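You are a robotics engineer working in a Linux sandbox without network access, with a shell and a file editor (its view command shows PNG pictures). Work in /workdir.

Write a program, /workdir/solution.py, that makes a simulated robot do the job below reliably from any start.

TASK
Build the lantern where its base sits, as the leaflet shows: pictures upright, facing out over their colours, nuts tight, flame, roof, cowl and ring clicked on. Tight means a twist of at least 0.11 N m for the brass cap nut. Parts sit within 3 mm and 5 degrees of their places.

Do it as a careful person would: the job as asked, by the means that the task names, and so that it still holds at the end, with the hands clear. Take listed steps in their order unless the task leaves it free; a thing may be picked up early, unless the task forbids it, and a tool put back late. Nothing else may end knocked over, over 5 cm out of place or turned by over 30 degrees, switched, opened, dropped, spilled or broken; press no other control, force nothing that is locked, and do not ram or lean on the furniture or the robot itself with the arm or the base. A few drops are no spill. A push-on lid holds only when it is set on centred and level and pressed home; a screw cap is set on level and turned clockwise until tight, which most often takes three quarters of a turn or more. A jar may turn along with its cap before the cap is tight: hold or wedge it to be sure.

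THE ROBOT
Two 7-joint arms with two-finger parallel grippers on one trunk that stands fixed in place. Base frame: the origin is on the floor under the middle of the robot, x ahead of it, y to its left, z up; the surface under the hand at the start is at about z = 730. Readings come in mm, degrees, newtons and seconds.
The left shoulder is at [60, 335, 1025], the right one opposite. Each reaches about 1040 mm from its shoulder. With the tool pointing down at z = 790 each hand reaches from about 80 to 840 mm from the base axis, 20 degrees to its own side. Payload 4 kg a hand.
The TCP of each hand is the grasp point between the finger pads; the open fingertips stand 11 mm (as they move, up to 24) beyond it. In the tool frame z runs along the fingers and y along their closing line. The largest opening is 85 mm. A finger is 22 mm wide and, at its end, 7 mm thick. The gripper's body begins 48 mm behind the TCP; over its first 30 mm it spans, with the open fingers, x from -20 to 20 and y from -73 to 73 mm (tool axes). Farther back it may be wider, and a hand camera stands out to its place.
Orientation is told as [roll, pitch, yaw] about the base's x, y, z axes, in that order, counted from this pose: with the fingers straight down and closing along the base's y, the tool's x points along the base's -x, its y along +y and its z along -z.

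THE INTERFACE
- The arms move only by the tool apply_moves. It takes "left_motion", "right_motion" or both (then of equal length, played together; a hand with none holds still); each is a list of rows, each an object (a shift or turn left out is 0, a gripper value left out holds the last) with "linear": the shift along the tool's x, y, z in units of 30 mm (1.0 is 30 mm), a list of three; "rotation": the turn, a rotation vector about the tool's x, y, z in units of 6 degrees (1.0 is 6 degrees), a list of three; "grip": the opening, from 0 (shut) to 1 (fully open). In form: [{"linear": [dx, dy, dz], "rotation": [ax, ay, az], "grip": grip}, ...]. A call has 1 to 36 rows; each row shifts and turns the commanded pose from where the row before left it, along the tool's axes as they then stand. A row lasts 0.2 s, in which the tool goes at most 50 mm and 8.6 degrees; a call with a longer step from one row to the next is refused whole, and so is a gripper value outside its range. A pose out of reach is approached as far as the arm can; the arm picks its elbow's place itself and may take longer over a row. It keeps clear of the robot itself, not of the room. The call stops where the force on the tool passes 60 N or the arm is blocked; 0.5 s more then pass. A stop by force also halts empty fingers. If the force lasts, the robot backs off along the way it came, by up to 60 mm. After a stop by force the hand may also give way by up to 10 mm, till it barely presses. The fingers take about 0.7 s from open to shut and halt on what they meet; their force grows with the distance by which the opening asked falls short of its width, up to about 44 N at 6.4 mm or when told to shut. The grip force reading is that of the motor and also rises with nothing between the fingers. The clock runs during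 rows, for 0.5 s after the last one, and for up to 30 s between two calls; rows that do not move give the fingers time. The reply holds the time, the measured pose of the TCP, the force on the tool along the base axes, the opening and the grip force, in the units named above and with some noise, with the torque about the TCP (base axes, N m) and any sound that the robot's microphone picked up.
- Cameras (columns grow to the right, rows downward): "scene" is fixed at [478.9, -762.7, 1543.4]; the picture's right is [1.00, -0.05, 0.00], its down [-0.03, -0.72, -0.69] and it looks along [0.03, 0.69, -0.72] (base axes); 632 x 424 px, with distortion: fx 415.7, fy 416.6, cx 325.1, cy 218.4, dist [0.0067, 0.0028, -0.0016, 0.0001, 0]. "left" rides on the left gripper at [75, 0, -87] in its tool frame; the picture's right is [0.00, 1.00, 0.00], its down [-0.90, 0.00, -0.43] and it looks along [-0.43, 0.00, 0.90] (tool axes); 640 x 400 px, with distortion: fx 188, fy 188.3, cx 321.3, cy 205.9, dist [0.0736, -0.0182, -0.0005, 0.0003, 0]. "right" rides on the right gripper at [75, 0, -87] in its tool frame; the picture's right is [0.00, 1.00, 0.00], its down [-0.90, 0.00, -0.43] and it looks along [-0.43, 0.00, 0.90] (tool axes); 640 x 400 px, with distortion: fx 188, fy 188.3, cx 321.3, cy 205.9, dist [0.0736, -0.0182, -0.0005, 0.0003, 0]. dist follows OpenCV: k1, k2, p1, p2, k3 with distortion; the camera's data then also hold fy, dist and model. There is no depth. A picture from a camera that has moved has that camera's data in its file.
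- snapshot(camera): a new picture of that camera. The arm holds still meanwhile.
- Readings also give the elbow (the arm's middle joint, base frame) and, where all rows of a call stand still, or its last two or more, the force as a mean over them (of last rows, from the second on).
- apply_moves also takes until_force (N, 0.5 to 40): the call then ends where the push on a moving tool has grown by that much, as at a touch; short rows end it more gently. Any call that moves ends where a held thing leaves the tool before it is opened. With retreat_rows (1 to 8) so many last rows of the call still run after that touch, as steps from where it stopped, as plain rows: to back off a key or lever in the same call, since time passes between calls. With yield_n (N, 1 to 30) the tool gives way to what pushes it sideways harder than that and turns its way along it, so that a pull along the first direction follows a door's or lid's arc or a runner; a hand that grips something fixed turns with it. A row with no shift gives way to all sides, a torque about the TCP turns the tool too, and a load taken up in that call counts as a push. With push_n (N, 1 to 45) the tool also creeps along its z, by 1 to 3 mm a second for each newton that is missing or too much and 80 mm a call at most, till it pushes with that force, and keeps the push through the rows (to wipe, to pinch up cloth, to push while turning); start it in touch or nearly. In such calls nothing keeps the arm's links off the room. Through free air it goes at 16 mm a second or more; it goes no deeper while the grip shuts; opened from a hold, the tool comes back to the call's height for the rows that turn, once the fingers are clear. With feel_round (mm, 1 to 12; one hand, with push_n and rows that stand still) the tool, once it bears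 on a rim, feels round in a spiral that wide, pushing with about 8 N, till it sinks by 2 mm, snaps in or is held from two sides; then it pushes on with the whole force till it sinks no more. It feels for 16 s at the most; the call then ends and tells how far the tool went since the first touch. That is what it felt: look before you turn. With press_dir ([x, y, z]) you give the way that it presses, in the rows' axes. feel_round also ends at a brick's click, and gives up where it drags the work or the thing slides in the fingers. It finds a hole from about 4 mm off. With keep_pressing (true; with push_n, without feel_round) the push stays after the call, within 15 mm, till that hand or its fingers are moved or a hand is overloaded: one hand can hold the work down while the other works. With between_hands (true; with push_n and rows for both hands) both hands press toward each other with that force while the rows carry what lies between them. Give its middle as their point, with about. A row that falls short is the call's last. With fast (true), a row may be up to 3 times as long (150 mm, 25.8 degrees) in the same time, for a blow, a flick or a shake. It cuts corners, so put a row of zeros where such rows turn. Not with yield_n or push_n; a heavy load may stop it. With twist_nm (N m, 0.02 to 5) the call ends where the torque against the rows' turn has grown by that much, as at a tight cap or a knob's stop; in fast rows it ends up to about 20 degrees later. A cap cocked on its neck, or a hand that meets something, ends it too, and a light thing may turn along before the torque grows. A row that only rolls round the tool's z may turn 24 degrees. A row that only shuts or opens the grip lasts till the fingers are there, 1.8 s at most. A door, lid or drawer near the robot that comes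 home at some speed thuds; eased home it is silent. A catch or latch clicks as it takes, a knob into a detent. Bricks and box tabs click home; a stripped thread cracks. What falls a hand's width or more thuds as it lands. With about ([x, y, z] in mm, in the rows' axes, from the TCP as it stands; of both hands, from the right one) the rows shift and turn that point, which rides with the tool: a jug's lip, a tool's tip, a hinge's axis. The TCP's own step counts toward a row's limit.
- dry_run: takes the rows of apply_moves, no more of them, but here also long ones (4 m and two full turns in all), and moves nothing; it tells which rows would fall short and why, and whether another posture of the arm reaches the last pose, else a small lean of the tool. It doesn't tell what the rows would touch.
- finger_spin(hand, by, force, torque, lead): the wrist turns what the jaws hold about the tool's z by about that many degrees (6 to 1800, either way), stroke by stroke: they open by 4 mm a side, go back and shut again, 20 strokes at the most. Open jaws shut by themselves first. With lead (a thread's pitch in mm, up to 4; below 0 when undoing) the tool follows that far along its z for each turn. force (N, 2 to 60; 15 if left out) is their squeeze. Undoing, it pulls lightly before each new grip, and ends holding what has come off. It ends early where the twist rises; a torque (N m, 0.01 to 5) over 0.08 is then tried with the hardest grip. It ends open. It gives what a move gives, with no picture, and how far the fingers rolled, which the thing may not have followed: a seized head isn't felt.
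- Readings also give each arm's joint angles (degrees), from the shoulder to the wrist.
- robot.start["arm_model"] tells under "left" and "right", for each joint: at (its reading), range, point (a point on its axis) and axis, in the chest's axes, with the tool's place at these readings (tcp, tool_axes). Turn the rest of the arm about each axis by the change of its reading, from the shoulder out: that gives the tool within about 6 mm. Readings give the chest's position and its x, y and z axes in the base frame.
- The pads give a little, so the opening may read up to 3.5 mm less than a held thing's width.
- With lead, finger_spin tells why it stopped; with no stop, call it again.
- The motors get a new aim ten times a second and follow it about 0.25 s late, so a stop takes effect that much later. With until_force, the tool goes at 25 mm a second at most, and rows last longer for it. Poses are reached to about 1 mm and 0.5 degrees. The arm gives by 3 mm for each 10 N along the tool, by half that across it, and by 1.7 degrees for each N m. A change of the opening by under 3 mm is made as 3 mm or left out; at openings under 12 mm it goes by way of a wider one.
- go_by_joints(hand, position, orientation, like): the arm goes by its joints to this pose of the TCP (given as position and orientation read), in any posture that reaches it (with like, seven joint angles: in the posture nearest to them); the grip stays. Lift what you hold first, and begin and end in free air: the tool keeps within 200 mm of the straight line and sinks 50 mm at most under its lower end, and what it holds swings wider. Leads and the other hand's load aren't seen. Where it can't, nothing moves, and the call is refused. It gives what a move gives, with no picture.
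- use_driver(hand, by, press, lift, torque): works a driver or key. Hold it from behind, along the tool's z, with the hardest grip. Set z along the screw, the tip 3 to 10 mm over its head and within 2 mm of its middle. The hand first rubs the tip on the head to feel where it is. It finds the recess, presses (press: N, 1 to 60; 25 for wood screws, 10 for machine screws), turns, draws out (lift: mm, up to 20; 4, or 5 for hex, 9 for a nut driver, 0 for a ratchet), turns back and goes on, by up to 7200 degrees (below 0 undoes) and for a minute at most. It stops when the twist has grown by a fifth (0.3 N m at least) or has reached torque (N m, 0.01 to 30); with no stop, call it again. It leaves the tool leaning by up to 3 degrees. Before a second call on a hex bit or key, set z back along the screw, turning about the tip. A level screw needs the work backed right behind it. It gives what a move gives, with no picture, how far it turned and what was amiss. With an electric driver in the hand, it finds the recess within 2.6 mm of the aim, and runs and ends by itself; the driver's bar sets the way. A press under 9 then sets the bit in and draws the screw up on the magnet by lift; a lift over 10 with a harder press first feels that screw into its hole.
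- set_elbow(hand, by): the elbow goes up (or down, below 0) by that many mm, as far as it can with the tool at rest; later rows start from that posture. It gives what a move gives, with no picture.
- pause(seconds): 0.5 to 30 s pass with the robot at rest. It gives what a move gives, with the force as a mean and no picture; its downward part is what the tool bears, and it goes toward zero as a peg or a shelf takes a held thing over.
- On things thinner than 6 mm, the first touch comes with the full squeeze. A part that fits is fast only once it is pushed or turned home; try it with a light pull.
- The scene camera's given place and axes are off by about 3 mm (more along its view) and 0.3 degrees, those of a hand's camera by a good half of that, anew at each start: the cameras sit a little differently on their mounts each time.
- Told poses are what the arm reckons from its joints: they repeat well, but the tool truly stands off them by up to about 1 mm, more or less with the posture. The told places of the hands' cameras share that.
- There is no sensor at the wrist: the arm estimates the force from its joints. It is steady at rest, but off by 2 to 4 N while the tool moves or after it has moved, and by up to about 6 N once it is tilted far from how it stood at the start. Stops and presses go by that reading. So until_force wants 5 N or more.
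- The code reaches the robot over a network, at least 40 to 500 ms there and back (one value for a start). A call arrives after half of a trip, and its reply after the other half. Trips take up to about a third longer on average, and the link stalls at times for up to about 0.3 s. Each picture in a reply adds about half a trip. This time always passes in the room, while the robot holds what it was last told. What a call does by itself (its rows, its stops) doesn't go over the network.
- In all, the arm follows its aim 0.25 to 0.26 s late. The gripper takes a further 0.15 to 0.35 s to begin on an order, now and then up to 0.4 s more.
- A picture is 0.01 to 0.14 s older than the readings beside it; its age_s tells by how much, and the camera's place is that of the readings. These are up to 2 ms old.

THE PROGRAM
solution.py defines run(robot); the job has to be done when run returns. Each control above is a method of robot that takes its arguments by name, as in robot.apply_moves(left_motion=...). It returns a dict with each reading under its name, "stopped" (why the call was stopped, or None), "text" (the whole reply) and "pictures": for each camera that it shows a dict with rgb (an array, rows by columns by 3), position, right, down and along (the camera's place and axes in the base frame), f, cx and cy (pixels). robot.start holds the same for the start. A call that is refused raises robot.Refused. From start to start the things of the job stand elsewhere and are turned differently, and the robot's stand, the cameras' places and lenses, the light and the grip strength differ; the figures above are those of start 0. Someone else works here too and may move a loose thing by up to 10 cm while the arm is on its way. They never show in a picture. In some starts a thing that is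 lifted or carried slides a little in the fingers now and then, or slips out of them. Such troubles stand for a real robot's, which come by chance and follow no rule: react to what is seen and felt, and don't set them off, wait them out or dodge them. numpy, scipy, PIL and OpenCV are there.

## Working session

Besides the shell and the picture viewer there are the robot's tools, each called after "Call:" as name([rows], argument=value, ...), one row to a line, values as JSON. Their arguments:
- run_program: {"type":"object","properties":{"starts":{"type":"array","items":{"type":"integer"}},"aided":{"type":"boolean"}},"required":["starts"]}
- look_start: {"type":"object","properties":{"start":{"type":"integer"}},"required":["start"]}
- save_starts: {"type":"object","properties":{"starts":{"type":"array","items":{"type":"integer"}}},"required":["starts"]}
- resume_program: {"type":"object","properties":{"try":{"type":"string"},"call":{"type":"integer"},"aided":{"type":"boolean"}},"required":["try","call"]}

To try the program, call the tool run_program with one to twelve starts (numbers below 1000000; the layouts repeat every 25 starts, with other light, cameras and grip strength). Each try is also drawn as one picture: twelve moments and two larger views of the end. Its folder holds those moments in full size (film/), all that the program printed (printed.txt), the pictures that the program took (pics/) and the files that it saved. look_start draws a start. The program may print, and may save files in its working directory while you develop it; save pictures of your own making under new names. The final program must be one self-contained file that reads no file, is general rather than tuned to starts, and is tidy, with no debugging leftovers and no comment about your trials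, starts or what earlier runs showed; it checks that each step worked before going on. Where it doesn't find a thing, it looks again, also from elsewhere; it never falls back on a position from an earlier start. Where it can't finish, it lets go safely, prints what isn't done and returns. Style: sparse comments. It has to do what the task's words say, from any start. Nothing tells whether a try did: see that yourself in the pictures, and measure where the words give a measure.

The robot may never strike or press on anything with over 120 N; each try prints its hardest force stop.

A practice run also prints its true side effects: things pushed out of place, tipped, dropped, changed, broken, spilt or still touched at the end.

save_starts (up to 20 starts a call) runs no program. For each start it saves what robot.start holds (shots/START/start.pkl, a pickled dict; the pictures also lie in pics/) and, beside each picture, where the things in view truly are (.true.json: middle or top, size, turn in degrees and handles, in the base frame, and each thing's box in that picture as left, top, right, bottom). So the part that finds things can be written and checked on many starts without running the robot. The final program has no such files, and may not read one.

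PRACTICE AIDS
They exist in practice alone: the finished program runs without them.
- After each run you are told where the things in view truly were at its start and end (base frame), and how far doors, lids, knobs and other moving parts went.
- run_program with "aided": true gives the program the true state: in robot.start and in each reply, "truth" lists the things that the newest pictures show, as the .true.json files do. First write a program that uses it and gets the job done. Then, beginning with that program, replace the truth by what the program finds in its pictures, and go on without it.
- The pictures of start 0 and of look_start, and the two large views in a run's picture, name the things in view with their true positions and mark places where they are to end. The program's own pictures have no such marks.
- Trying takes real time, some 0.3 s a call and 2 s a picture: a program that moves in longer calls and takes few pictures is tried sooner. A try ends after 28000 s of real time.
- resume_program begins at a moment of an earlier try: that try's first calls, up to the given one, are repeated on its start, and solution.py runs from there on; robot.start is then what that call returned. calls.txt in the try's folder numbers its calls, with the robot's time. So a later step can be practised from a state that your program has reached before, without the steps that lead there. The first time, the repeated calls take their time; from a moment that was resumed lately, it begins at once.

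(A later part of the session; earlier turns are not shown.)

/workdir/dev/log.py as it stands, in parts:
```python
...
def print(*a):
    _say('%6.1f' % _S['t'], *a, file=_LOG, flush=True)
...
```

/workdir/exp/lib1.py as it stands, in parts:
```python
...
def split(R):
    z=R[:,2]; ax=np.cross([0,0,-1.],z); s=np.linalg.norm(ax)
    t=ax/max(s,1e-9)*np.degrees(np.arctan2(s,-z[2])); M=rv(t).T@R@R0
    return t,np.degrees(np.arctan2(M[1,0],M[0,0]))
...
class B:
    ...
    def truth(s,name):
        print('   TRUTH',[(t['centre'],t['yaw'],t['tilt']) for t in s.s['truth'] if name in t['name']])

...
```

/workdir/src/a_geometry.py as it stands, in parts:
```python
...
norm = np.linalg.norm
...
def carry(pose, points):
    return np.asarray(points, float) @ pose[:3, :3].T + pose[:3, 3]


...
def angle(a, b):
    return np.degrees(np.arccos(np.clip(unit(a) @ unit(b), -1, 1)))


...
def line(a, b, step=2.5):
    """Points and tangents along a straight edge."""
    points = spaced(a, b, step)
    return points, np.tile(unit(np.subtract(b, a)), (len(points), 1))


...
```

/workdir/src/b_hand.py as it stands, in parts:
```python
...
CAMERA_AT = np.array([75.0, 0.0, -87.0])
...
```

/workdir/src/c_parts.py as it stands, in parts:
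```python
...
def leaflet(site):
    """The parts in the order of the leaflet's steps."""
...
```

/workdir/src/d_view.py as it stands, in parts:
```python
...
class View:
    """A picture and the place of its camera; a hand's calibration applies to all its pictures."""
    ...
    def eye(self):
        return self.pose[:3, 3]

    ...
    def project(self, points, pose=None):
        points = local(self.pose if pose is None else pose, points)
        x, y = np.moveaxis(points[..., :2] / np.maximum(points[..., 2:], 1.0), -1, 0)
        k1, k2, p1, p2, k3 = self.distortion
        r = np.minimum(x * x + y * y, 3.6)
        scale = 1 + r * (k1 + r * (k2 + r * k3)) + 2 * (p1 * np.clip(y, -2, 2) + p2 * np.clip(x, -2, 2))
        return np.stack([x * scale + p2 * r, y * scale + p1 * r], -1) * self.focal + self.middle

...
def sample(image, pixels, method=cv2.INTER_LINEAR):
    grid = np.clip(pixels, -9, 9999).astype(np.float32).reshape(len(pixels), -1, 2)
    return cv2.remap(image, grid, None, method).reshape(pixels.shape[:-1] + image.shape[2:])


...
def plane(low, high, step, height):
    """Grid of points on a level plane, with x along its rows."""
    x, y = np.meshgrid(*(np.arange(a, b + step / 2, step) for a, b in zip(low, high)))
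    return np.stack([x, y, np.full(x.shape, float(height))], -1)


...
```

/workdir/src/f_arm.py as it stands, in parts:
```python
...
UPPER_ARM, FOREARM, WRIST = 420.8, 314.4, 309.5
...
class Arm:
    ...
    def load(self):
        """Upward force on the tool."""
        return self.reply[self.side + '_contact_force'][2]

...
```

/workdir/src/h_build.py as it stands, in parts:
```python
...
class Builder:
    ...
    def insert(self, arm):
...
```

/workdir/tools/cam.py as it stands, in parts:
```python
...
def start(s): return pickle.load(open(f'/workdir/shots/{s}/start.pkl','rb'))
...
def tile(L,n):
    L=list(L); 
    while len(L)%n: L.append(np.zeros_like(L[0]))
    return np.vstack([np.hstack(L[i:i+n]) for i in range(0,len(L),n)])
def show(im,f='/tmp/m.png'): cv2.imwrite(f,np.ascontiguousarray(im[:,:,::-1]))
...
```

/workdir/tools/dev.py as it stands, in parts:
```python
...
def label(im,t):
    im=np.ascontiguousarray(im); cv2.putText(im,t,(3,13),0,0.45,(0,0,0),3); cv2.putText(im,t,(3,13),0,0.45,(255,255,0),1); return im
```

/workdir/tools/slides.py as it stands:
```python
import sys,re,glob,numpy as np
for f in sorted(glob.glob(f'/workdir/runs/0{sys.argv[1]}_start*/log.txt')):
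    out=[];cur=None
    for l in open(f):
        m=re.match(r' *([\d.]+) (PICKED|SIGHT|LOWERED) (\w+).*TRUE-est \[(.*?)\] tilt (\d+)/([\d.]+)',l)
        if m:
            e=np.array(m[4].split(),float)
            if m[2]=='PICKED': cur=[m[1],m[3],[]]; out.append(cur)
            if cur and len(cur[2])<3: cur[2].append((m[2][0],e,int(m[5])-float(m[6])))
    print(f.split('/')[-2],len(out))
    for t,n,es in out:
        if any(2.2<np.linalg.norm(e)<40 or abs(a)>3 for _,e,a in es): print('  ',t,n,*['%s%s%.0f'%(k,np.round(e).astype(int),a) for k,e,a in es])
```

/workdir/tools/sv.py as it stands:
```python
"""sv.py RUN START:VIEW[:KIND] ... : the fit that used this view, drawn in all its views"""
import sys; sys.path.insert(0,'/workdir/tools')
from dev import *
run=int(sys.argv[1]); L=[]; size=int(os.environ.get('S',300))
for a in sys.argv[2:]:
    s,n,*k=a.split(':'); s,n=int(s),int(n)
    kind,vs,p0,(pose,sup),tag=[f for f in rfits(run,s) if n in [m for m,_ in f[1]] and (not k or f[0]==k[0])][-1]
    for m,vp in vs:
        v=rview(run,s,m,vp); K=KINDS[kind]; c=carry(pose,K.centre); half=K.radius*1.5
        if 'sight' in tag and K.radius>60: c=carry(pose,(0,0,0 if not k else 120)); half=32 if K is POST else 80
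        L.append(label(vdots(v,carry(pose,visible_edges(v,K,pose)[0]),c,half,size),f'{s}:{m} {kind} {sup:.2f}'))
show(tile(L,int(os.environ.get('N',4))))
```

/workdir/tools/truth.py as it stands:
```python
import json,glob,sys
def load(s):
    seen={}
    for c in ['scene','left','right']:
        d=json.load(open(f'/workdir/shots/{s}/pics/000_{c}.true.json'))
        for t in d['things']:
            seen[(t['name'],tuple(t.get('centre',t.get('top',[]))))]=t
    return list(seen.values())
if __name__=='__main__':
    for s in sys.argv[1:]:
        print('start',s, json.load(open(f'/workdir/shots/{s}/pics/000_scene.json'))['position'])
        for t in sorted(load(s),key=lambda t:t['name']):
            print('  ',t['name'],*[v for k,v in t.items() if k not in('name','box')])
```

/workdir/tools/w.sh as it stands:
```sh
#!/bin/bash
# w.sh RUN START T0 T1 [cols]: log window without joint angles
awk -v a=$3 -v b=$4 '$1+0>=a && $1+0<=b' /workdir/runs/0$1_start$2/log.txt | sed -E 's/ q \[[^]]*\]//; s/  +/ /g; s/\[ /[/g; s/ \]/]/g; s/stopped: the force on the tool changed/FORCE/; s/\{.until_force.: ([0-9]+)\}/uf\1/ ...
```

```bash
cd /workdir && grep SETTLE runs/014_start18/log.txt | awk '{print $3,$4,$5,$6,$7,$8,$9,$10}' | python -c "
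import sys,numpy as np
R=[l.split() for l in sys.stdin]
for m in '0123':
    A=np.array([[float(x) for x in r[2:]] for r in R if r[1]==m]); print(m,len(A),'rms',np.sqrt((A**2).mean(0)).round(2))
    for g in A.reshape(4,5,6): print('    mean',g.mean(0).round(2),'sd',g.std(0).round(2))
"
```

```text
0 20 rms [0.57 0.74 0.64 0.24 0.16 0.23]
    mean [-0.63  0.56 -0.68  0.1  -0.02 -0.05] sd [0.15 0.37 0.2  0.1  0.07 0.19]
    mean [ 0.52  1.07  0.2  -0.02 -0.04  0.23] sd [0.31 0.21 0.2  0.14 0.15 0.07]
    mean [-0.56  0.52  0.62 -0.03  0.    0.1 ] sd [0.27 0.32 0.19 0.14 0.12 0.18]
    mean [ 0.31 -0.38 -0.78  0.39  0.2  -0.21] sd [0.15 0.22 0.15 0.15 0.12 0.15]
1 20 rms [0.68 0.89 0.74 0.19 0.2  0.28]
    mean [-0.9   0.68 -1.1   0.15 -0.1  -0.1 ] sd [0.13 0.29 0.41 0.14 0.07 0.18]
    mean [0.69 1.36 0.28 0.03 0.14 0.07] sd [0.17 0.27 0.32 0.07 0.12 0.1 ]
    mean [-0.48  0.57  0.08  0.15  0.02  0.22] sd [0.29 0.24 0.15 0.17 0.1  0.2 ]
    mean [ 0.33 -0.37 -0.74  0.17  0.29 -0.36] sd [0.28 0.42 0.19 0.14 0.13 0.19]
2 20 rms [0.27 0.33 0.46 0.17 0.19 0.18]
    mean [0.26 0.14 0.14 0.02 0.14 0.09] sd [0.19 0.28 0.27 0.13 0.15 0.07]
    mean [-0.05 -0.28  0.44 -0.06  0.03  0.03] sd [0.26 0.2  0.28 0.11 0.13 0.12]
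    mean [ 0.14  0.26 -0.36 -0.13  0.01 -0.05] sd [0.26 0.16 0.4  0.18 0.22 0.3 ]
    mean [-0.07  0.18  0.16 -0.04  0.11  0.02] sd [0.17 0.3  0.41 0.17 0.17 0.13]
3 20 rms [0.36 0.54 0.45 0.23 0.22 0.21]
    mean [0.48 0.45 0.   0.11 0.11 0.21] sd [0.13 0.28 0.34 0.11 0.18 0.18]
    mean [-0.2   0.59 -0.22 -0.11  0.1  -0.04] sd [0.18 0.35 0.33 0.12 0.11 0.15]
    mean [ 0.18 -0.26 -0.66  0.19  0.29 -0.19] sd [0.28 0.27 0.15 0.19 0.12 0.11]
    mean [ 0.18 -0.47 -0.2  -0.25  0.12  0.06] sd [0.25 0.21 0.19 0.17 0.13 0.18]
```

```bash
cd /workdir && tools/w.sh 14 3 270 308 170; echo; grep -E "CAUGHT True|finger_spin" runs/014_start{3,7,13,14}/log.txt | sed -E 's/ q \[[^]]*\]//; s/ +/ /g' | cut -c1-330
```

```text
 273.9 l post_helper 22 [563.2 -105.2 859.4] [0. 75. -150.] F [-1.2 1.3 0.9] g 85.1 0.0
 273.9 held NUT [34, 35] sup 0.53 d [-0.4 0.1 -0.4] rot [-0. 0. 0.] off [0.2 0.1 0.] [-0.2 -0.1 0.5] cpu 1
 273.9 SIGHT cap nut part [604. -81. 918.8] t0.2@20 seat [604.8 -80.4 889.8] t0.0@0 yaw -14.9/-15.0 TRUE-est [-0. 1. 0.4] tilt 0/0.2 yaw 130.0
 277.4 r insert 4 uf7 [604.4 -81. 924.] [-0.2 -0.1 -104.8] F [-0.1 -0.6 0.8] g 20.8 40.1
 278.4 r insert 1 [604.5 -81.1 921.9] [-0.2 -0.1 -104.8] F [0. -0.3 1.] g 20.8 40.1
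 279.7 r insert 2 [605.1 -80.8 921.6] [0.3 0.1 -105.3] F [0.5 -0.1 0.6] g 20.8 39.8
 281.0 r insert 2 [605.1 -80.9 921.3] [-0.2 -0.1 -104.8] F [0.3 -0.3 0.2] g 20.8 39.7
 282.3 r insert 2 [604.9 -81.7 922.1] [0.3 0.1 -105.3] F [0.3 -0.5 0.1] g 20.8 39.8
 283.6 r insert 2 [604.7 -80.8 921.6] [-0.2 -0.1 -104.8] F [-0.2 0. 0.3] g 20.8 39.6
 285.6 r lower 6 uf7 [604.6 -80.6 915.3] [-0.1 -0.1 -104.8] F [-1.2 -1.4 1.] g 20.8 39.7
 286.8 r lower 2 uf7 [604.5 -80.6 915.1] [0. -0.1 -104.8] F [-3.4 -2.5 5.5] g 20.8 39.8
 286.8 LOWERED cap nut proud 0.5 TRUE-est [0.7 0.1 -0.1] tilt 0/0.1 yaw 132.0
 288.5 r caught 4 [604.6 -80.5 919.4] [-0.2 -0.1 -104.8] F [-0.3 -1.1 0.1] g 20.8 39.6
 289.9 r caught 3 [604.3 -80.6 915.3] [-0.2 -0.1 -104.8] F [-4. -2.6 5.] g 20.3 39.6
 289.9 CAUGHT False
 291.1 r insert 2 [604.7 -80.6 923.9] [-0.2 -0.1 -104.8] F [-0.3 -1.3 -1.3] g 20.3 39.8
 291.1 held NUT [36, 37] sup 0.52 d [0.3 -1.1 0.2] rot [-0.2 0. -0.] off [0.6 0.6 -0.1] [0.5 0.2 0.5] cpu 1
 291.1 SIGHT cap nut part [604.7 -81.1 899.3] t0.4@43 seat [604.4 -81. 889.9] t0.0@0 yaw -14.8/-15.0 TRUE-est [0.3 1.1 -0.2] tilt 1/0.4 yaw 134.0
 293.9 r insert 1 uf7 [604.8 -80.7 924.3] [-0.2 -0.1 -104.8] F [0.1 -1.2 -1.] g 20.3 39.5
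 294.9 r insert 1 [604.3 -80.7 921.2] [-0.3 0.4 -104.8] F [0.5 -1.3 0.2] g 20.3 39.7
 296.2 r insert 2 [604.3 -80.3 921.6] [-0.2 -0.1 -104.8] F [0.4 -0.9 -0.8] g 20.3 40.3
 297.4 r insert 2 [604.5 -80.3 921.9] [0.3 0.1 -105.3] F [0.4 -1.4 0.5] g 20.3 40.0
 298.6 r insert 2 [604.5 -80.5 921.7] [0.1 0.6 -104.8] F [0.6 -1.3 0.9] g 20.3 40.0
 299.9 r insert 2 [604.2 -81.1 921.9] [-0.2 -0.1 -104.8] F [0.3 -1.3 -0.1] g 20.3 39.2
 302.1 r lower 7 uf7 [604.1 -80.6 915.1] [-0.1 -0.1 -104.8] F [-0.8 -1.6 1.9] g 20.3 39.5
 303.4 r lower 2 uf7 [604.1 -80.6 915.1] [-0.1 -0.1 -104.8] F [-1.2 -2.1 5.4] g 20.3 39.5
 303.4 LOWERED cap nut proud 0.6 TRUE-est [-0.1 0.1 -0.4] tilt 0/0.3 yaw 135.0
 305.2 r caught 5 [603.8 -80.7 918.3] [-0.1 -0.1 -104.8] F [-0.9 -0.9 -0.1] g 20.3 40.0
 306.8 r caught 4 [604.1 -80.5 915.] [-0.1 0. -104.8] F [-2.1 -1.6 6.2] g 20.3 39.9
 306.8 CAUGHT False
 308.0 r insert 2 [603.8 -80.8 923.3] [-0.2 -0.1 -104.8] F [0.1 -0.9 0.4] g 20.3 40.1
 308.0 held NUT [38, 39] sup 0.56 d [0. -0. -0.4] rot [0.1 -0. -0.] off [0.4 0.7 -0.2] [0.5 0.4 0.6] cpu 1
 308.0 SIGHT cap nut part [603.8 -81.4 898.3] t0.3@36 seat [604.5 -81. 890.] t0.0@0 yaw -14.8/-15.0 TRUE-est [0.2 0.3 -0.1] tilt 0/0.3 yaw 135.0

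runs/014_start7/log.txt: 360.6 CAUGHT True
runs/014_start7/log.txt: 419.4 r tighten finger_spin {'by': 1500, 'force': 20, 'torque': 0.16, 'lead': 0.4} [603.5 -19.8 919. ] [ 0. -0.2 -137.7] F [-0.3 0.4 0.8] M [0.01, 0.03, 0.06] g 0.0 30.8 fingers rolled: 340.0 strokes: 4 stopped: the grip shut on nothing
runs/014_start7/log.txt: 421.4 r tighten finger_spin {'by': 1500, 'force': 20, 'torque': 0.16, 'lead': 0.4} [603.4 -19.8 919. ] [ 0. -0.2 -137.7] F [-0.1 0.3 0.4] M [0.0, 0.07, 0.06] g 0.0 30.9 fingers rolled: 0.0 strokes: 0 stopped: the jaws are shut, and hold nothing
runs/014_start7/log.txt: 423.5 r tighten finger_spin {'by': 1500, 'force': 20, 'torque': 0.16, 'lead': 0.4} [603.4 -19.8 919.1] [ 0. -0.2 -137.7] F [-0.2 0.6 0.5] M [-0.04, 0.07, 0.06] g 0.0 31.4 fingers rolled: 0.0 strokes: 0 stopped: the jaws are shut, and hold nothing
runs/014_start7/log.txt: 474.8 r tighten finger_spin {'by': 1500, 'force': 20, 'torque': 0.16, 'lead': 0.4} [604. -19.9 919.3] [ -0.3 -0.3 130.5] F [ 0.2 -0.4 1.2] M [0.16, -0.02, 0.03] g 12.8 0.0 fingers rolled: 300.0 strokes: 4 stopped: it turns too hard, or the strokes slip, at about 0.07 N m
runs/014_start7/log.txt: 477.1 r tighten finger_spin {'by': 1500, 'force': 20, 'torque': 0.16, 'lead': 0.4} [604. -19.9 919.3] [ -0.3 -0.3 130.5] F [ 0. -0.7 1.1] M [0.09, -0.05, -0.02] g 0.0 31.0 fingers rolled: 0.0 strokes: 0 stopped: the jaws are shut, and hold nothing
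runs/014_start7/log.txt: 479.2 r tighten finger_spin {'by': 1500, 'force': 20, 'torque': 0.16, 'lead': 0.4} [604. -19.9 919.3] [ -0.3 -0.3 130.5] F [ 0. -0.7 1.1] M [0.08, -0.03, -0.02] g 0.0 31.0 fingers rolled: 0.0 strokes: 0 stopped: the jaws are shut, and hold nothing
runs/014_start7/log.txt: 566.0 r tighten finger_spin {'by': 1500, 'force': 20, 'torque': 0.16, 'lead': 0.4} [604.9 -19.7 916. ] [ -0.1 -0.4 156. ] F [-0.2 -1.8 1. ] M [0.25, -0.02, 0.06] g 12.8 0.1 fingers rolled: 407.0 strokes: 9
runs/014_start7/log.txt: 636.9 r tighten finger_spin {'by': 1500, 'force': 20, 'torque': 0.16, 'lead': 0.4} [604.9 -19.2 916.5] [ 0. -0.2 35.7] F [-0.9 -1.6 1.2] M [0.15, -0.21, -0.07] g 12.8 0.0 fingers rolled: 840.0 strokes: 6
runs/014_start7/log.txt: 705.1 r tighten finger_spin {'by': 1500, 'force': 20, 'torque': 0.16, 'lead': 0.4} [603.9 -19.5 916.6] [ 0.2 -0.7 35.6] F [ 0.5 -0.5 0.9] M [0.03, 0.11, 0.01] g 12.8 0.1 fingers rolled: 720.0 strokes: 5
runs/014_start14/log.txt: 374.4 CAUGHT True
runs/014_start14/log.txt: 454.1 l tighten finger_spin {'by': 1500, 'force': 20, 'torque': 0.16, 'lead': 0.4} [715.2 31.7 917.1] [-1.4 -3.8 -5. ] F [-1.9 0.3 -0.3] M [0.06, -0.16, 0.02] g 31.8 0.0 fingers rolled: 880.0 strokes: 6
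runs/014_start14/log.txt: 525.6 l tighten finger_spin {'by': 1500, 'force': 20, 'torque': 0.16, 'lead': 0.4} [715.3 31.6 916.1] [-1.9 -3.5 -5.5] F [ 1.2 -0.5 0.7] M [0.39, 0.36, 0.1] g 30.8 0.1 fingers rolled: 900.0 strokes: 6
runs/014_start14/log.txt: 574.0 l tighten finger_spin {'by': 1500, 'force': 20, 'torque': 0.16, 'lead': 0.4} [714.8 31.7 915.6] [ -0.4 4.4 145.8] F [1.4 2.1 0.6] M [-0.19, 0.23, -0.18] g 30.8 0.1 fingers rolled: 363.0 strokes: 5 stopped: the twist at the wrist rose to the torque asked for
```

```bash
cd /workdir && tools/w.sh 14 14 362 385 150 | grep -v -E "held|insert 2"; echo; tools/w.sh 14 7 352 372 150| grep -v -E "held|insert 2"; echo; grep -n -E "cap nut" runs/013_start11/log.txt | grep -E "LOWERED" | cut -c1-100 | head -5
```

```text
 362.9 SIGHT cap nut part [714.5 30.5 893.6] t0.3@-20 seat [715.9 31. 890.4] t0.0@0 yaw -45.0/-45.0 TRUE-est [0.5 -0.5 0.6] tilt 0/0.3 yaw 24.0
 364.8 l insert 1 uf7 [715.4 29.6 927.8] [0.3 19.8 -179.8] F [1.8 0.1 -2.8] g 20.3 43.4
 366.3 l insert 1 [716.3 29.2 926.6] [0.3 19.8 -179.8] F [1.3 -1.6 -0.9] g 20.3 44.2
 372.2 l lower 7 uf7 [715.9 31.1 917.4] [-0.1 19.6 -179.9] F [0.5 -0.6 1.9] g 20.3 43.2
 372.2 LOWERED cap nut proud -0.6 TRUE-est [0.4 -0.5 0.3] tilt 0/0.3 yaw 24.0
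 373.3 l caught 3 [715.5 30.4 918.9] [-0.3 19.7 179.9] F [0. -1.7 -4.2] g 20.3 43.4
 374.4 l caught 2 [716.2 30.2 918.1] [-0.3 19.6 180.] F [-0.4 -1.5 0.1] g 20.3 43.8
 374.4 CAUGHT True
 375.7 l release 1 [716. 30.7 917.7] [-0.2 19.9 -179.9] F [1.1 -0.6 2.9] g 30.8 0.0
 377.1 l release 4 [701.2 30.4 957.] [-0.2 19.9 -180.] F [1.6 0.3 -0.4] g 30.8 0.0
 383.4 r move 22 [419.5 -446.2 1000.3] [-0.2 9.8 -179.9] F [1. 1.2 0.] g 85.0 0.1

 353.4 r lower 7 uf7 [609.4 -32.3 909.5] [-0.7 -60.1 105.7] F [-1. 3. 0.5] g 20.0 38.8 stopped in row 7 (right hand): the force on the tool changed by
 355.1 r lower 6 uf7 [609.3 -33. 909.9] [0.4 -60. 105.1] F [-2.8 7. 5.] g 20.0 38.9
 355.9 r lower 1 uf7 [609.3 -32.5 909.4] [0.3 -60.1 105.2] F [-3.2 7.7 5.7] g 20.0 38.3
 356.9 r lower 2 uf7 [608.9 -31. 908.] [0.2 -60.2 105.3] F [-2.6 9.5 8.2] g 20.0 38.9
 356.9 LOWERED cap nut proud -0.4 TRUE-est [0.3 -0.6 8.2] tilt 57/0.5 yaw 69.0
 358.8 r caught 7 [609.9 -36.3 912.] [0.8 -59.6 104.7] F [-3.6 4.2 -0.5] g 20.0 38.6
 360.6 r caught 6 [610. -31.4 907.9] [0.3 -60.2 105.2] F [-3.3 9.4 7.2] g 20.0 38.6
 360.6 CAUGHT True
 362.4 r release 1 [609.4 -30.4 907.5] [0.2 -60.2 105.3] F [-1.9 1.5 -0.7] g 30.8 0.0 heard: thud
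 363.7 r release 4 [620.3 -72.8 923.5] [0.8 -59.2 104.3] F [-2.6 1.9 -1.] g 30.8 0.1
 367.9 l move 18 [420.4 447.2 997.6] [0.5 10. -179.6] F [0.9 0.8 0.4] g 85.2 0.0

2304:4005.6 LOWERED cap nut proud 1.0 TRUE-est [ 0.6  0.4 -0.9] tilt 0/0.2 yaw 113.0
2371:4117.0 LOWERED cap nut proud -0.1 TRUE-est [-0.1  0.   0.1] tilt 0/0.2 yaw -94.0
2426:4207.0 LOWERED cap nut proud 0.5 TRUE-est [-0.1  0.7 -0.4] tilt 0/0.3 yaw 155.0
2483:4294.5 LOWERED cap nut proud 6.0 TRUE-est [ 0.4 -0.3 -0.9] tilt 0/0.1 yaw -168.0
2486:4301.2 LOWERED cap nut proud 0.6 TRUE-est [ 0.1 -0.6 -0.5] tilt 0/0.2 yaw -173.0
```

```bash
cd /workdir && tools/w.sh 14 14 219 262 190 | grep -v -E "insert 2"; python tools/slides.py 14 2>&1 | tail -20
```

```text
 219.2 l caught 4 [717.2 31.2 918.] [-0.1 20.2 180.] F [1. -1.7 6.8] g 19.9 43.9
 219.2 CAUGHT False
 220.1 held NUT [31, 32] sup 0.50 d [-1.9 0.1 -4.9] rot [0. 0.6 -0.] off [0.2 -1.6 0.4] [-0.5 -0.7 -0.1] cpu 2
 220.1 SIGHT cap nut part [716. 33.5 898.2] t0.2@28 seat [715.5 31.8 889.5] t0.0@0 yaw -45.0/-45.0 TRUE-est [-0. -0.5 -1.1] tilt 1/0.2 yaw 23.0
 224.5 l insert 1 [718.1 30.7 929.3] [-0.1 20.6 179.5] F [0. 1.5 1.3] g 19.9 43.9
 231.1 l lower 7 uf7 [717.5 30.6 922.] [-0.1 20.6 180.] F [0.6 0.2 0.5] g 19.9 43.4
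 231.9 l lower 1 uf7 [717.6 30.4 920.9] [0. 20.6 -180.] F [0.2 0.4 0.6] g 19.9 44.2
 231.9 LOWERED cap nut proud -1.6 TRUE-est [1.6 -0.7 5.2] tilt 1/0.0 yaw 23.0
 233.1 l caught 3 [717.6 30.6 924.2] [-0.1 20.6 180.] F [0.6 -0.6 -0.8] g 19.9 43.8
 234.0 l caught 2 [717.5 30.4 921.4] [-0.1 20.6 180.] F [1. -0.5 0.8] g 19.9 44.1
 234.0 CAUGHT False
 235.0 held NUT [33, 34] sup 0.40 d [2.3 -1. -8.6] rot [-3. -1.3 0.1] off [-0.9 -1.2 0.4] [-0.3 -0.8 -0.1] cpu 2
 235.0 SIGHT cap nut part [716.7 29.6 893.4] t3.3@113 seat [716.6 31.4 889.5] t0.0@0 yaw -44.9/-45.0 TRUE-est [0.5 -0.1 13.7] tilt 1/3.3 yaw 23.0
 239.1 l insert 1 [718.6 28.9 937.7] [-3.4 19. 178.8] F [-1. 0.4 1.2] g 19.9 44.2
 244.7 l lower 6 uf7 [719.5 29. 931.] [-2.9 19.4 179.] F [0.5 -0.5 2.2] g 19.9 43.7
 245.5 l lower 1 uf7 [719.6 29.2 929.7] [-2.9 19.4 179.] F [1.1 -0.6 2.4] g 19.9 43.8
 245.5 LOWERED cap nut proud -1.3 TRUE-est [0.1 -0.5 14.] tilt 2/0.3 yaw 22.0
 246.6 l caught 3 [719.9 28.8 933.4] [-2.8 19.5 179.] F [1.8 -0.6 0.7] g 19.9 43.5
 247.6 l caught 2 [718.8 29. 929.4] [-2.9 19.4 179.] F [1.7 -0.6 1.6] g 19.9 44.2
 247.6 CAUGHT False
 248.5 held NUT [35, 36] sup 0.39 d [-0.2 -0.2 0.3] rot [-0. 0.2 0.] off [-0.6 -1.3 0.5] [-0.4 -0.8 -0.1] cpu 1
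 248.5 SIGHT cap nut part [716.9 30. 901.4] t0.4@83 seat [716.4 31.5 889.4] t0.0@0 yaw -45.0/-45.0 TRUE-est [0.1 -1.1 13.8] tilt 2/0.4 yaw 22.0
 251.0 l insert 1 uf7 [717.2 30.9 940.9] [-2.8 19.5 179.] F [3.1 0.3 1.3] g 19.9 44.0
 251.8 l insert 1 [717. 30.7 937.5] [-2.9 19.4 179.] F [1.1 0. 3.2] g 19.9 43.5
 257.5 l lower 7 uf7 [717.7 30.8 930.8] [-3.4 19.5 178.9] F [1.3 0.6 0.9] g 19.9 43.7
 258.5 l lower 2 uf7 [717.8 30.6 929.] [-3.4 19.5 178.9] F [1.6 -0.4 0.6] g 19.9 44.0
 258.5 LOWERED cap nut proud -1.6 TRUE-est [0.1 -1. 13.3] tilt 3/0.2 yaw 22.0
 259.6 l caught 3 [717.8 30.7 932.8] [-3.4 19.5 178.9] F [1.8 0.7 -0.6] g 19.9 43.9
 260.6 l caught 2 [717.9 31. 928.8] [-3.4 19.5 178.9] F [0.6 0.2 1.1] g 19.9 43.9
 260.6 CAUGHT False
 261.6 held NUT [37, 38] sup 0.36 d [-0.1 0. -0.2] rot [-0. 0. -0.] off [-0.6 -1.3 0.4] [-0.3 -0.8 -0.1] cpu 1
 261.6 SIGHT cap nut part [716. 32. 901.6] t0.1@-114 seat [716.3 31.5 889.5] t0.0@0 yaw -44.9/-45.0 TRUE-est [0. -1. 13.6] tilt 3/0.1 yaw 22.0
014_start13 2
014_start14 2
014_start15 0
014_start16 0
014_start17 0
014_start18 1
014_start20 8
   594.8 post P[ 1 -1  1]-0 S[-1 -1  2]-0 L[ 0 -2  1]-0
014_start21 9
   287.1 battery P[0 0 0]1 S[-1  1  2]-0 L[-1  1  2]1
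014_start24 0
014_start3 2
014_start5 8
   501.4 post P[ 0 -1 -3]-0 S[ 0  0 -3]-0 L[-1  0 -2]-0
014_start7 1
   263.1 cap P[ 0  0 -1]-2 S[ 1 -2  1]3 L[ 1 -2  1]3
```

```bash
cd /workdir && S=250 N=6 python tools/sv.py 14 14:25:NUT 14:31:NUT 14:33:NUT 3:34:NUT 13:36:NUT 7:38:NUT; grep held runs/014_start{7,13}/log.txt | cut -c1-150 | head -8
```

```text
runs/014_start7/log.txt: 272.9   held NUT [37, 38] sup 0.48 d [-0.9  2.7  0.1] rot [0.1 0.  0. ] off [ 0.9 -0.5  1.2] [ 0.4 -0.2  0.2] cpu 1
runs/014_start7/log.txt: 287.8     r insert 2 {'push_n': 8, 'feel_round': 3} [608.5 -36.  908.9] [  0.2 -59.8 105.1] F [-0.2  2.8  0.9] M [-0.33, 0.07
runs/014_start7/log.txt: 292.2   held NUT [39, 40] sup 0.57 d [ 0.6 -1.9  0.8] rot [ 0.1  0.  -0. ] off [ 0.9 -0.5 -0.4] [1.  0.1 0.5] cpu 1
runs/014_start7/log.txt: 304.7   held NUT [41, 42] sup 0.59 d [ 0.1  0.2 -0.2] rot [ 0.1  0.  -0. ] off [ 0.7 -0.8 -0.3] [ 1.  -0.2  0.4] cpu 1
runs/014_start7/log.txt: 316.3   held NUT [43, 44] sup 0.58 d [-0.3  0.3  0.1] rot [0.1 0.  0. ] off [ 1.  -0.5 -0.1] [ 1.  -0.   0.4] cpu 1
runs/014_start7/log.txt: 329.6   held NUT [45, 46] sup 0.61 d [-0.3 -0.3  0.3] rot [0.1 0.  0. ] off [ 1.1 -0.9 -0.1] [ 0.7 -0.5  0.5] cpu 1
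runs/014_start7/log.txt: 342.5   held NUT [47, 48] sup 0.52 d [ 0.9  0.3 -0.3] rot [-0.  -0.  -0.1] off [-0.1 -0.1  0.2] [ 0.5  0.3 -0.1] cpu 1
runs/014_start13/log.txt: 262.1   held NUT [35, 36] sup 0.55 d [ 0.3  0.1 -0.1] rot [ 0.1  0.2 -0. ] off [0.1 0.  0.1] [ 0.1 -0.2  0.2] cpu 1
```

View /tmp/m.png

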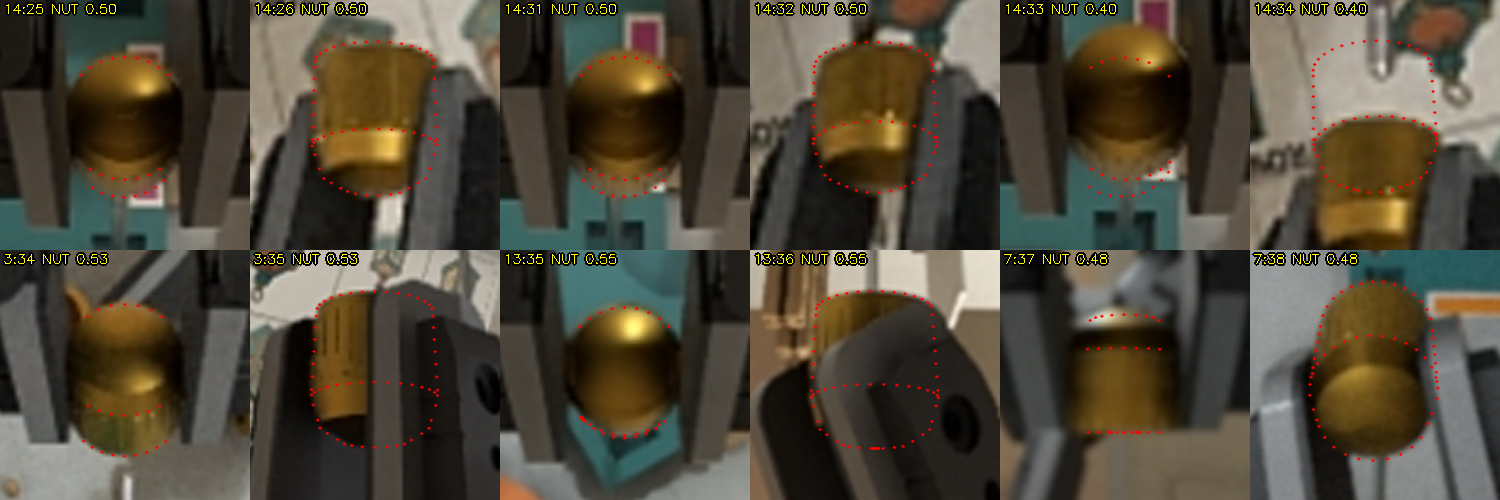

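```bash
cd /workdir && awk '$1+0>=217 && $1+0<=236' runs/014_start14/log.txt | sed -E 's/ q \[[^]]*\]//; s/ +/ /g' | cut -c1-150 | grep -v -E "held|SIGHT"; python - <<'EOF'
import pickle
for n in range(25,37):
    d=pickle.load(open(f'/workdir/runs/014_start14/v/{n}.pkl','rb')); p=d['picture']
    print(n,d['side'],p.get('age_s'),p['position'],d['pose'][:3,3].round(1),[t['centre'] for t in d['truth'] if 'nut' in t['name'] and t['centre'][2]>800])
EOF
```

```text
 217.8 l caught 5 [717.7 31.8 921. ] [ -0.1 20.1 180. ] F [ 0.1 -1. 1.4] M [0.35, 0.28, -0.05] g 19.9 43.5
 219.2 l caught 4 [717.2 31.2 918. ] [ -0.1 20.2 180. ] F [ 1. -1.7 6.8] M [0.42, 0.57, -0.07] g 19.9 43.9
 219.2 CAUGHT False
 220.1 l insert 2 [719.2 33.3 931.2] [ 0.1 20.5 -179.9] F [2.9 0. 0.2] M [0.4, 0.55, -0.01] g 19.9 44.3
 220.1 look 31 l install/insert/sight
 220.1 look 32 r install/insert/sight
 223.7 l insert 2 {'until_force': 7} [717.9 30.7 932.3] [ -0.1 20.6 179.5] F [-0.2 1.2 -0.4] M [0.15, 0.17, -0.2] g 19.9 43.7
 224.5 l insert 1 [718.1 30.7 929.3] [ -0.1 20.6 179.5] F [0. 1.5 1.3] M [0.13, 0.29, -0.19] g 19.9 43.9
 226.2 l insert 2 [718.2 31.5 930.7] [ 0. 20.6 -180. ] F [0.2 2.4 0.2] M [0.04, 0.22, -0.18] g 19.9 43.6
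 227.3 l insert 2 [717.9 30.8 929. ] [ -0.1 21.1 180. ] F [0.4 1. 0.5] M [0.27, 0.26, 0.0] g 19.9 44.0
 228.2 l insert 2 [718.4 31.6 930. ] [ 0.5 20.6 -179.8] F [-0.1 -0.1 1. ] M [0.36, 0.12, 0.18] g 19.9 43.5
 229.2 l insert 2 [718.6 30.3 929.9] [ -0.1 20.6 180. ] F [-0.7 -0.3 -0.9] M [0.35, 0.0, 0.24] g 19.9 44.0
 231.1 l lower 7 {'until_force': 7} [717.5 30.6 922. ] [ -0.1 20.6 180. ] F [0.6 0.2 0.5] M [0.29, 0.32, 0.15] g 19.9 43.4
 231.9 l lower 1 {'until_force': 7} [717.6 30.4 920.9] [ 0. 20.6 -180. ] F [0.2 0.4 0.6] M [0.26, 0.26, 0.16] g 19.9 44.2
 231.9 LOWERED cap nut proud -1.6 TRUE-est [ 1.6 -0.7 5.2] tilt 1/0.0 yaw 23.0
 233.1 l caught 3 [717.6 30.6 924.2] [ -0.1 20.6 180. ] F [ 0.6 -0.6 -0.8] M [0.39, 0.2, 0.19] g 19.9 43.8
 234.0 l caught 2 [717.5 30.4 921.4] [ -0.1 20.6 180. ] F [ 1. -0.5 0.8] M [0.3, 0.3, 0.19] g 19.9 44.1
 234.0 CAUGHT False
 235.0 l insert 2 [717.6 30.3 935. ] [ 0. 20.6 180. ] F [0.8 0.8 0.9] M [0.19, 0.31, 0.09] g 19.9 44.0
 235.0 look 33 l install/insert/sight
 235.0 look 34 r install/insert/sight
25 left 0.021 [ 758.2   31.  1056.9] [717.1  30.3 948.7] [[716.0, 30.0, 931.0]]
26 right 0.031 [549.  125.3 980.3] [605.8  94.2 885.5] [[716.0, 30.0, 931.0]]
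27 left 0.028 [ 758.5   31.3 1034.7] [717.3  30.1 927.2] [[716.0, 29.0, 909.0]]
28 right 0.014 [548.9 125.1 980.4] [605.8  94.2 885.5] [[716.0, 29.0, 909.0]]
29 left 0.032 [ 759.    31.6 1032.9] [718.2  30.9 927.5] [[716.0, 31.0, 907.0]]
30 right 0.042 [549.  125.1 980.4] [605.8  94.2 885.5] [[716.0, 31.0, 905.0]]
31 left 0.035 [ 759.3   34.3 1037.8] [719.2  33.3 931.2] [[717.0, 33.0, 912.0]]
32 right 0.045 [549.  125.1 980.4] [605.8  94.2 885.5] [[716.0, 33.0, 907.0]]
33 left 0.039 [ 758.3   31.  1042.8] [717.6  30.3 935. ] [[716.0, 30.0, 917.0]]
34 right 0.025 [548.9 125.1 980.4] [605.8  94.2 885.5] [[717.0, 30.0, 917.0]]
35 left 0.029 [ 761.1   24.8 1049.9] [718.9  29.  942.6] [[717.0, 29.0, 925.0]]
36 right 0.015 [548.9 125.1 980.4] [605.8  94.2 885.5] [[717.0, 29.0, 925.0]]
```

```bash
cd /workdir && cat > /tmp/t.py <<'EOF'
import sys; sys.path.insert(0,'/workdir/tools')
from dev import *
R=[]
for s in (3,5,7,13,14,15,16,17,18,20,21,24):
    ages=[]
    for f in glob.glob(f'runs/014_start{s}/v/*.pkl'):
        d=pickle.load(open(f,'rb')); p=d['picture']
        e=p['position']+d['bias']-carry(d['pose'],CAMERA_AT)
        sh=np.array([60,335*(1 if d['side']=='left' else -1),1025]); st=norm(carry(d['pose'],-WRIST*Z)-sh)
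        R.append((s,st,norm(e),p['age_s'])); ages.append(p['age_s'])
    print(s,np.round([min(ages),max(ages)],2),end='; ')
R=np.array(R); print()
for a,b in (0,500),(500,600),(600,660),(660,690),(690,705),(705,715),(715,722),(722,728),(728,740):
    m=(R[:,1]>=a)&(R[:,1]<b); print(a,b,m.sum(),np.percentile(R[m,2],[50,90,100]))
EOF
python /tmp/t.py
```

```text
3 [0.02 0.05]; 5 [0.07 0.1 ]; 7 [0.06 0.1 ]; 13 [0.02 0.06]; 14 [0.01 0.05]; 15 [0.02 0.05]; 16 [0.02 0.05]; 17 [0.02 0.05]; 18 [0.02 0.05]; 20 [0.02 0.05]; 21 [0.02 0.05]; 24 [0.01 0.04]; 
0 500 142 [0.77 1.09 1.52]
500 600 219 [0.74 1.05 1.68]
600 660 193 [0.83 1.4  2.26]
660 690 58 [0.7  1.12 2.11]
690 705 22 [0.83 1.19 1.58]
705 715 14 [0.95 1.44 1.46]
715 722 4 [1.24 1.49 1.5 ]
722 728 1 [1.11 1.11 1.11]
728 740 1 [0.7 0.7 0.7]
```

```bash
cd /workdir && cat > tools/ev.sh <<'EOF'
#!/bin/bash
# ev.sh RUN START [T0 T1]: events
awk -v a=${3:-0} -v b=${4:-99999} '$1+0>=a && $1+0<=b' /workdir/runs/0$1_start$2/log.txt | grep -E "${P:-PICKED|Trouble|GAVE|DONE|CLICK|LOWERED|Traceback|Stopped|Not done}" | sed -E 's/ +/ /g; s/\[ /[/g; s/ \]/]/g; s/ yaw [-0-9.]+$//; s/TRUE-est/T/; s/real [0-9]+//' | cut -c1-${C:-110}
EOF
chmod +x tools/ev.sh; for s in 17 15 16 24; do echo == $s; grep -E "FOUND (ring|cowl)" runs/014_start$s/log.txt | cut -c8-; tools/ev.sh 14 $s | head -22; done
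```

```text
== 17
FOUND cowl [ 464.  -215.5  752.8] 0
FOUND ring [ 498.2 -337.2  744.9] 100
 184.7 PICKED cowl right cost 3.1 open 68 lean 0->0 
 207.3 LOWERED cowl proud -0.1 
 212.7 CLICK True
 215.8 DONE cowl  
 256.4 PICKED ring right cost 4.9 open 58.4 lean 56->45 
 297.3 PICKED ring right cost 1.1 open 22.4 lean 10->10 
 320.1 LOWERED ring proud 0.3 
 328.5 CLICK True
 332.1 DONE ring  
== 15
FOUND cowl [ 563.9 -160.5  752.7] 0
FOUND ring [ 628.5 -129.7  745. ] 99
 176.3 PICKED cowl right cost 2.9 open 68 lean 0->0 
 199.3 LOWERED cowl proud 0.9 
 201.3 CLICK True
 204.3 DONE cowl  
 231.4 PICKED ring right cost 1.9 open 58.4 lean 12->5 
 270.3 PICKED ring right cost 1.9 open 58.4 lean 4->5 
 306.8 PICKED ring right cost 1.9 open 58.4 lean 4->5 
 344.4 PICKED ring right cost 1.8 open 58.4 lean 4->5 
 380.1 PICKED ring right cost 1.9 open 58.4 lean 4->5 
 418.1 PICKED ring right cost 1.8 open 58.4 lean 4->5 
 438.6 GAVE UP ring the ring offers no grip
== 16
FOUND cowl [ 461.6 -166.3  753.1] 0
FOUND ring [786.2  60.6 745.2] 100
 189.2 PICKED cowl right cost 3.0 open 68 lean 0->0 
 210.0 LOWERED cowl proud 1.1 
 215.4 CLICK True
 218.9 DONE cowl  
 233.6 Trouble: the ring cannot be reached.
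 254.8 Trouble: the ring cannot be reached.
 276.0 Trouble: the ring cannot be reached.
 276.0 GAVE UP ring the ring could not be fitted
== 24
FOUND cowl [ 468.1 -241.3  753. ] 1
FOUND ring [618.1 125.3 745.4] 100
 182.4 PICKED cowl right cost 3.1 open 68 lean 1->0 
 198.4 LOWERED cowl proud 0.8 
 209.0 CLICK False
 221.7 LOWERED cowl proud -0.3 
 233.6 CLICK False
 248.3 LOWERED cowl proud 7.1 
 258.2 LOWERED cowl proud 0.1 
 271.6 CLICK False
 285.3 LOWERED cowl proud -1.0 
 288.9 CLICK False
 296.7 LOWERED cowl proud -0.8 
 301.7 CLICK False
 312.7 LOWERED cowl proud -0.6 
 316.2 CLICK False
 328.3 LOWERED cowl proud -1.5 
 331.8 CLICK False
 343.9 LOWERED cowl proud -1.7 
 348.9 CLICK False
 350.2 Trouble: the cowl does not go home.
 560.2 GAVE UP cowl the cowl is nowhere in sight
 580.2 Trouble: the ring cannot be reached.
 601.7 Trouble: the ring cannot be reached.
```

```bash
cd /workdir && f() { tools/w.sh 14 $1 $2 $3 200 | grep -E "click|lower" | sed -E 's/ \[[-0-9. ]+\] F/ F/'; echo; }; f 17 205 213; f 17 318 329; f 15 198 202; f 16 209 216; f 24 197 234; S=250 N=6 python tools/sv.py 14 $(grep "held" runs/014_start24/log.txt | sed -E 's/.*\[([0-9]+), .*/24:\1:COWL/' | sed -n '1p;2p;4p;5p;7p') $(grep "held RING" runs/014_start17/log.txt | sed -E 's/.*\[([0-9]+), .*/17:\1:RING/')
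```

```text
 206.4 r lower 8 uf7 [738.6 -175. 823.1] F [0.3 -0.3 1.7] g 49.3 45.1
 207.3 r lower 1 uf7 [738.8 -174.9 823.] F [-0.1 -0.3 3.8] g 49.3 45.7
 208.7 r click 3 [739.1 -174.6 822.9] F [-0.9 -0.4 6.] g 49.3 46.7
 210.1 r click 3 [739.1 -174.6 823.] F [-1.3 0.3 8.7] g 49.3 46.1
 211.5 r click 3 [738.3 -174.6 822.3] F [-2.3 0.3 10.1] g 49.3 46.0 heard: snap
 212.7 r click 2 [738.4 -174.7 822.3] F [0.2 1.6 2.4] g 49.3 45.7

 319.0 r lower 8 uf7 [740.5 -176.7 864.5] F [0.2 0.4 -0.2] g 4.4 43.7
 320.1 r lower 2 uf7 [740.6 -176.7 864.3] F [0.1 0.5 1.7] g 4.4 44.5
 321.6 r click 3 [740.8 -176.6 864.1] F [-1. 0.1 5.5] g 4.4 44.3
 323.0 r click 3 [741. -176.5 864.1] F [-1.8 -0.1 8.2] g 4.4 43.7
 324.4 r click 3 [740.8 -176.4 864.] F [-1.8 -0.7 10.2] g 4.4 44.7
 325.8 r click 3 [741. -176.5 863.7] F [-2.7 -1.1 13.7] g 4.4 44.1
 327.2 r click 3 [740.6 -176.6 863.] F [-3. -1.5 14.9] g 4.4 43.9 heard: snap
 328.5 r click 3 [740.7 -176.4 863.2] F [-0.3 -0.7 -0.1] g 4.4 44.0

 198.3 r lower 1 uf7 [741.1 -177.2 824.2] F [-1.8 1. 3.7] g 49.5 35.9
 199.3 r lower 2 uf7 [741.3 -177.1 824.] F [-2.7 0.7 6.] g 49.5 36.0
 200.5 r click 3 [741.1 -177.1 822.9] F [-2.8 0.6 8.] g 49.5 36.1 heard: snap
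 201.3 r click 1 [741.1 -177.1 822.9] F [-0.9 1.1 4.7] g 49.5 35.5

 210.0 r lower 2 uf7 [740.1 -176.6 824.2] F [-1.2 -1.4 7.4] g 49.7 40.2
 211.4 r click 3 [740. -176.6 824.1] F [-0.5 -0.9 10.5] g 49.7 40.3
 212.8 r click 3 [740.1 -176.8 824.] F [-1.2 -1.4 12.3] g 49.7 40.1
 214.2 r click 3 [739.8 -176.7 823.] F [-3.1 -2.2 13.8] g 49.7 41.0 heard: snap
 215.4 r click 2 [739.8 -176.7 823.1] F [1.3 -0.8 4.9] g 49.7 41.0

 197.3 r lower 8 uf7 [738.8 -176.6 824.6] F [-1.5 -2.8 1.1] g 50.0 44.0
 198.4 r lower 2 uf7 [739.1 -176.5 824.5] F [-2.1 -2.8 4.] g 50.0 44.3
 199.7 r click 3 [739.3 -176.3 824.6] F [-1.8 -2.6 7.2] g 50.0 45.0
 201.0 r click 3 [739.4 -176.4 824.5] F [-2.8 -3. 9.7] g 50.0 44.5
 202.3 r click 3 [739.6 -176.4 824.5] F [-4. -3.2 12.5] g 50.0 45.1
 203.6 r click 3 [739.9 -176.6 824.3] F [-5.1 -3.5 14.7] g 50.0 44.9
 204.9 r click 3 [740.1 -176.2 823.6] F [-6.9 -3.9 18.] g 50.0 44.4
 206.2 r click 3 [740.3 -176. 822.6] F [-5.4 -3.2 18.3] g 49.6 44.4
 207.5 r click 3 [740.8 -175.6 819.2] F [-6.2 -2.2 16.1] g 49.6 42.9
 209.0 r click 4 [738.4 -176.2 821.9] F [-1. -1.3 -0.4] g 49.6 42.3
 220.6 r lower 8 uf7 [738.7 -176. 819.8] F [-0.8 -1.4 2.1] g 49.6 41.9
 221.7 r lower 2 uf7 [738.6 -176.2 819.5] F [-2. -2.3 4.2] g 49.6 42.9
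 223.0 r click 3 [739. -176.1 819.3] F [-2.1 -3.1 7.1] g 49.6 42.3
 224.3 r click 3 [739.2 -175.9 818.8] F [-2.1 -2.3 9.3] g 49.6 42.6
 225.6 r click 3 [739.4 -175.9 818.8] F [-2.9 -2.7 12.1] g 49.6 42.6
 226.9 r click 3 [739.5 -175.8 818.7] F [-4. -3. 14.2] g 49.6 42.5
 228.2 r click 3 [739.5 -175.8 818.7] F [-3. -2.6 16.2] g 49.6 42.3
 229.5 r click 3 [739.8 -175.7 818.1] F [-4. -2.9 19.3] g 49.6 42.7
 230.8 r click 3 [740. -175.5 815.8] F [-4.8 -0.9 17.9] g 49.2 42.5
 232.1 r click 3 [740.5 -175.1 812.4] F [-3.3 -1.7 17.9] g 49.2 40.6
 233.6 r click 4 [738.7 -177.4 818.7] F [-0.7 -1.6 -0.4] g 48.8 39.5
Traceback (most recent call last):
  File "/workdir/tools/sv.py", line 6, in <module>
    s,n,*k=a.split(':'); s,n=int(s),int(n)
    ^^^^^^
ValueError: not enough values to unpack (expected at least 2, got 1)
```

View /tmp/m.png

```text
The path /tmp/m.png does not exist. Please provide a valid path.
```

```bash
cd /workdir && cat > tools/chk.py <<'EOF'
"""chk.py RUN: survey results against the truth seen in the views"""
import sys; sys.path.insert(0,'/workdir/tools')
from dev import *
import truth
run=int(sys.argv[1])
for d in sorted(glob.glob(f'/workdir/runs/{run:03d}_start*'),key=lambda d:int(d.split('start')[-1])):
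    s=int(d.split('start')[-1])
    if not os.path.exists(d+'/found.pkl'): print(s,'no survey'); continue
    poses=pickle.load(open(d+'/found.pkl','rb')); T=truth.load(s%25); out=''
    for n in range(1,21): T+=pickle.load(open(f'{d}/v/{n}.pkl','rb'))['truth'] or []
    for p,pose in zip(leaflet(np.eye(4)),poses):
        p.pose=pose
        if pose is None: out+=' MISSING '+p.name; continue
        tt=[t for t in T if p.name in t['name']]
        if tt:
            t=min(tt,key=lambda t:norm(t['centre']-p.centre)); e=norm(t['centre']-p.centre); a=angle(p.pose[:3,2],Z)
            if e>3 or abs(a-t.get('tilt',a))>6: out+=' %s%s(%.0fmm %.0f/%s)'%(p.name,np.round(p.centre),e,a,t.get('tilt'))
        else: out+=' ?'+p.name
        if p.mark and p.pose[0,1]>0: out+=' FLIPPED '+p.name
    print(s,out)
EOF
python tools/chk.py 14; cat > /tmp/t.py <<'EOF'
import sys; sys.path.insert(0,'/workdir/tools')
from dev import *
L=[]
for s in (1,2,3,4,5,6,7,9,10,16,19,22):
    v=View(start(s)['pictures']['scene']); g=plane((400,-560),(1150,500),3,730)
    im=sample(v.rgb,v.project(g)).astype(np.uint8)[::-1].copy()
    for x in (800,900,1000): cv2.line(im,((x-400)//3,0),((x-400)//3,400),(255,0,0),1)
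    L.append(label(im,str(s)))
show(tile(L,6))
EOF
python /tmp/t.py
```

```text
3  cap nut[ 449. -331.  739.](157mm 0/0) ?roof ?cowl ?ring
5  ?roof ?cowl ?ring
7  cap nut[443. 174. 739.](2mm 0/87) ?roof ?cowl ?ring
13  cap nut[561.  84. 748.](131mm 0/0) ?roof ?cowl ?ring
14  ?roof ?cowl ?ring
15  ?roof ?cowl ?ring
16  cap nut[501. 195. 748.](136mm 0/0) ?roof ?cowl ?ring
17  cap nut[770.  74. 748.](122mm 0/0) ?roof ?cowl ?ring
18  candle cup[ 454. -246.  750.](2mm 0/22) cap nut[493.  -8. 748.](102mm 0/87) cap nut[448.  84. 739.](1mm 0/87) ?roof ?cowl ?ring
20  cap nut[696.  81. 748.](232mm 0/0) ?roof ?cowl ?ring
21  cap nut[525. -41. 748.](65mm 0/0) ?roof ?cowl ?ring
24  ?roof ?cowl ?ring
```

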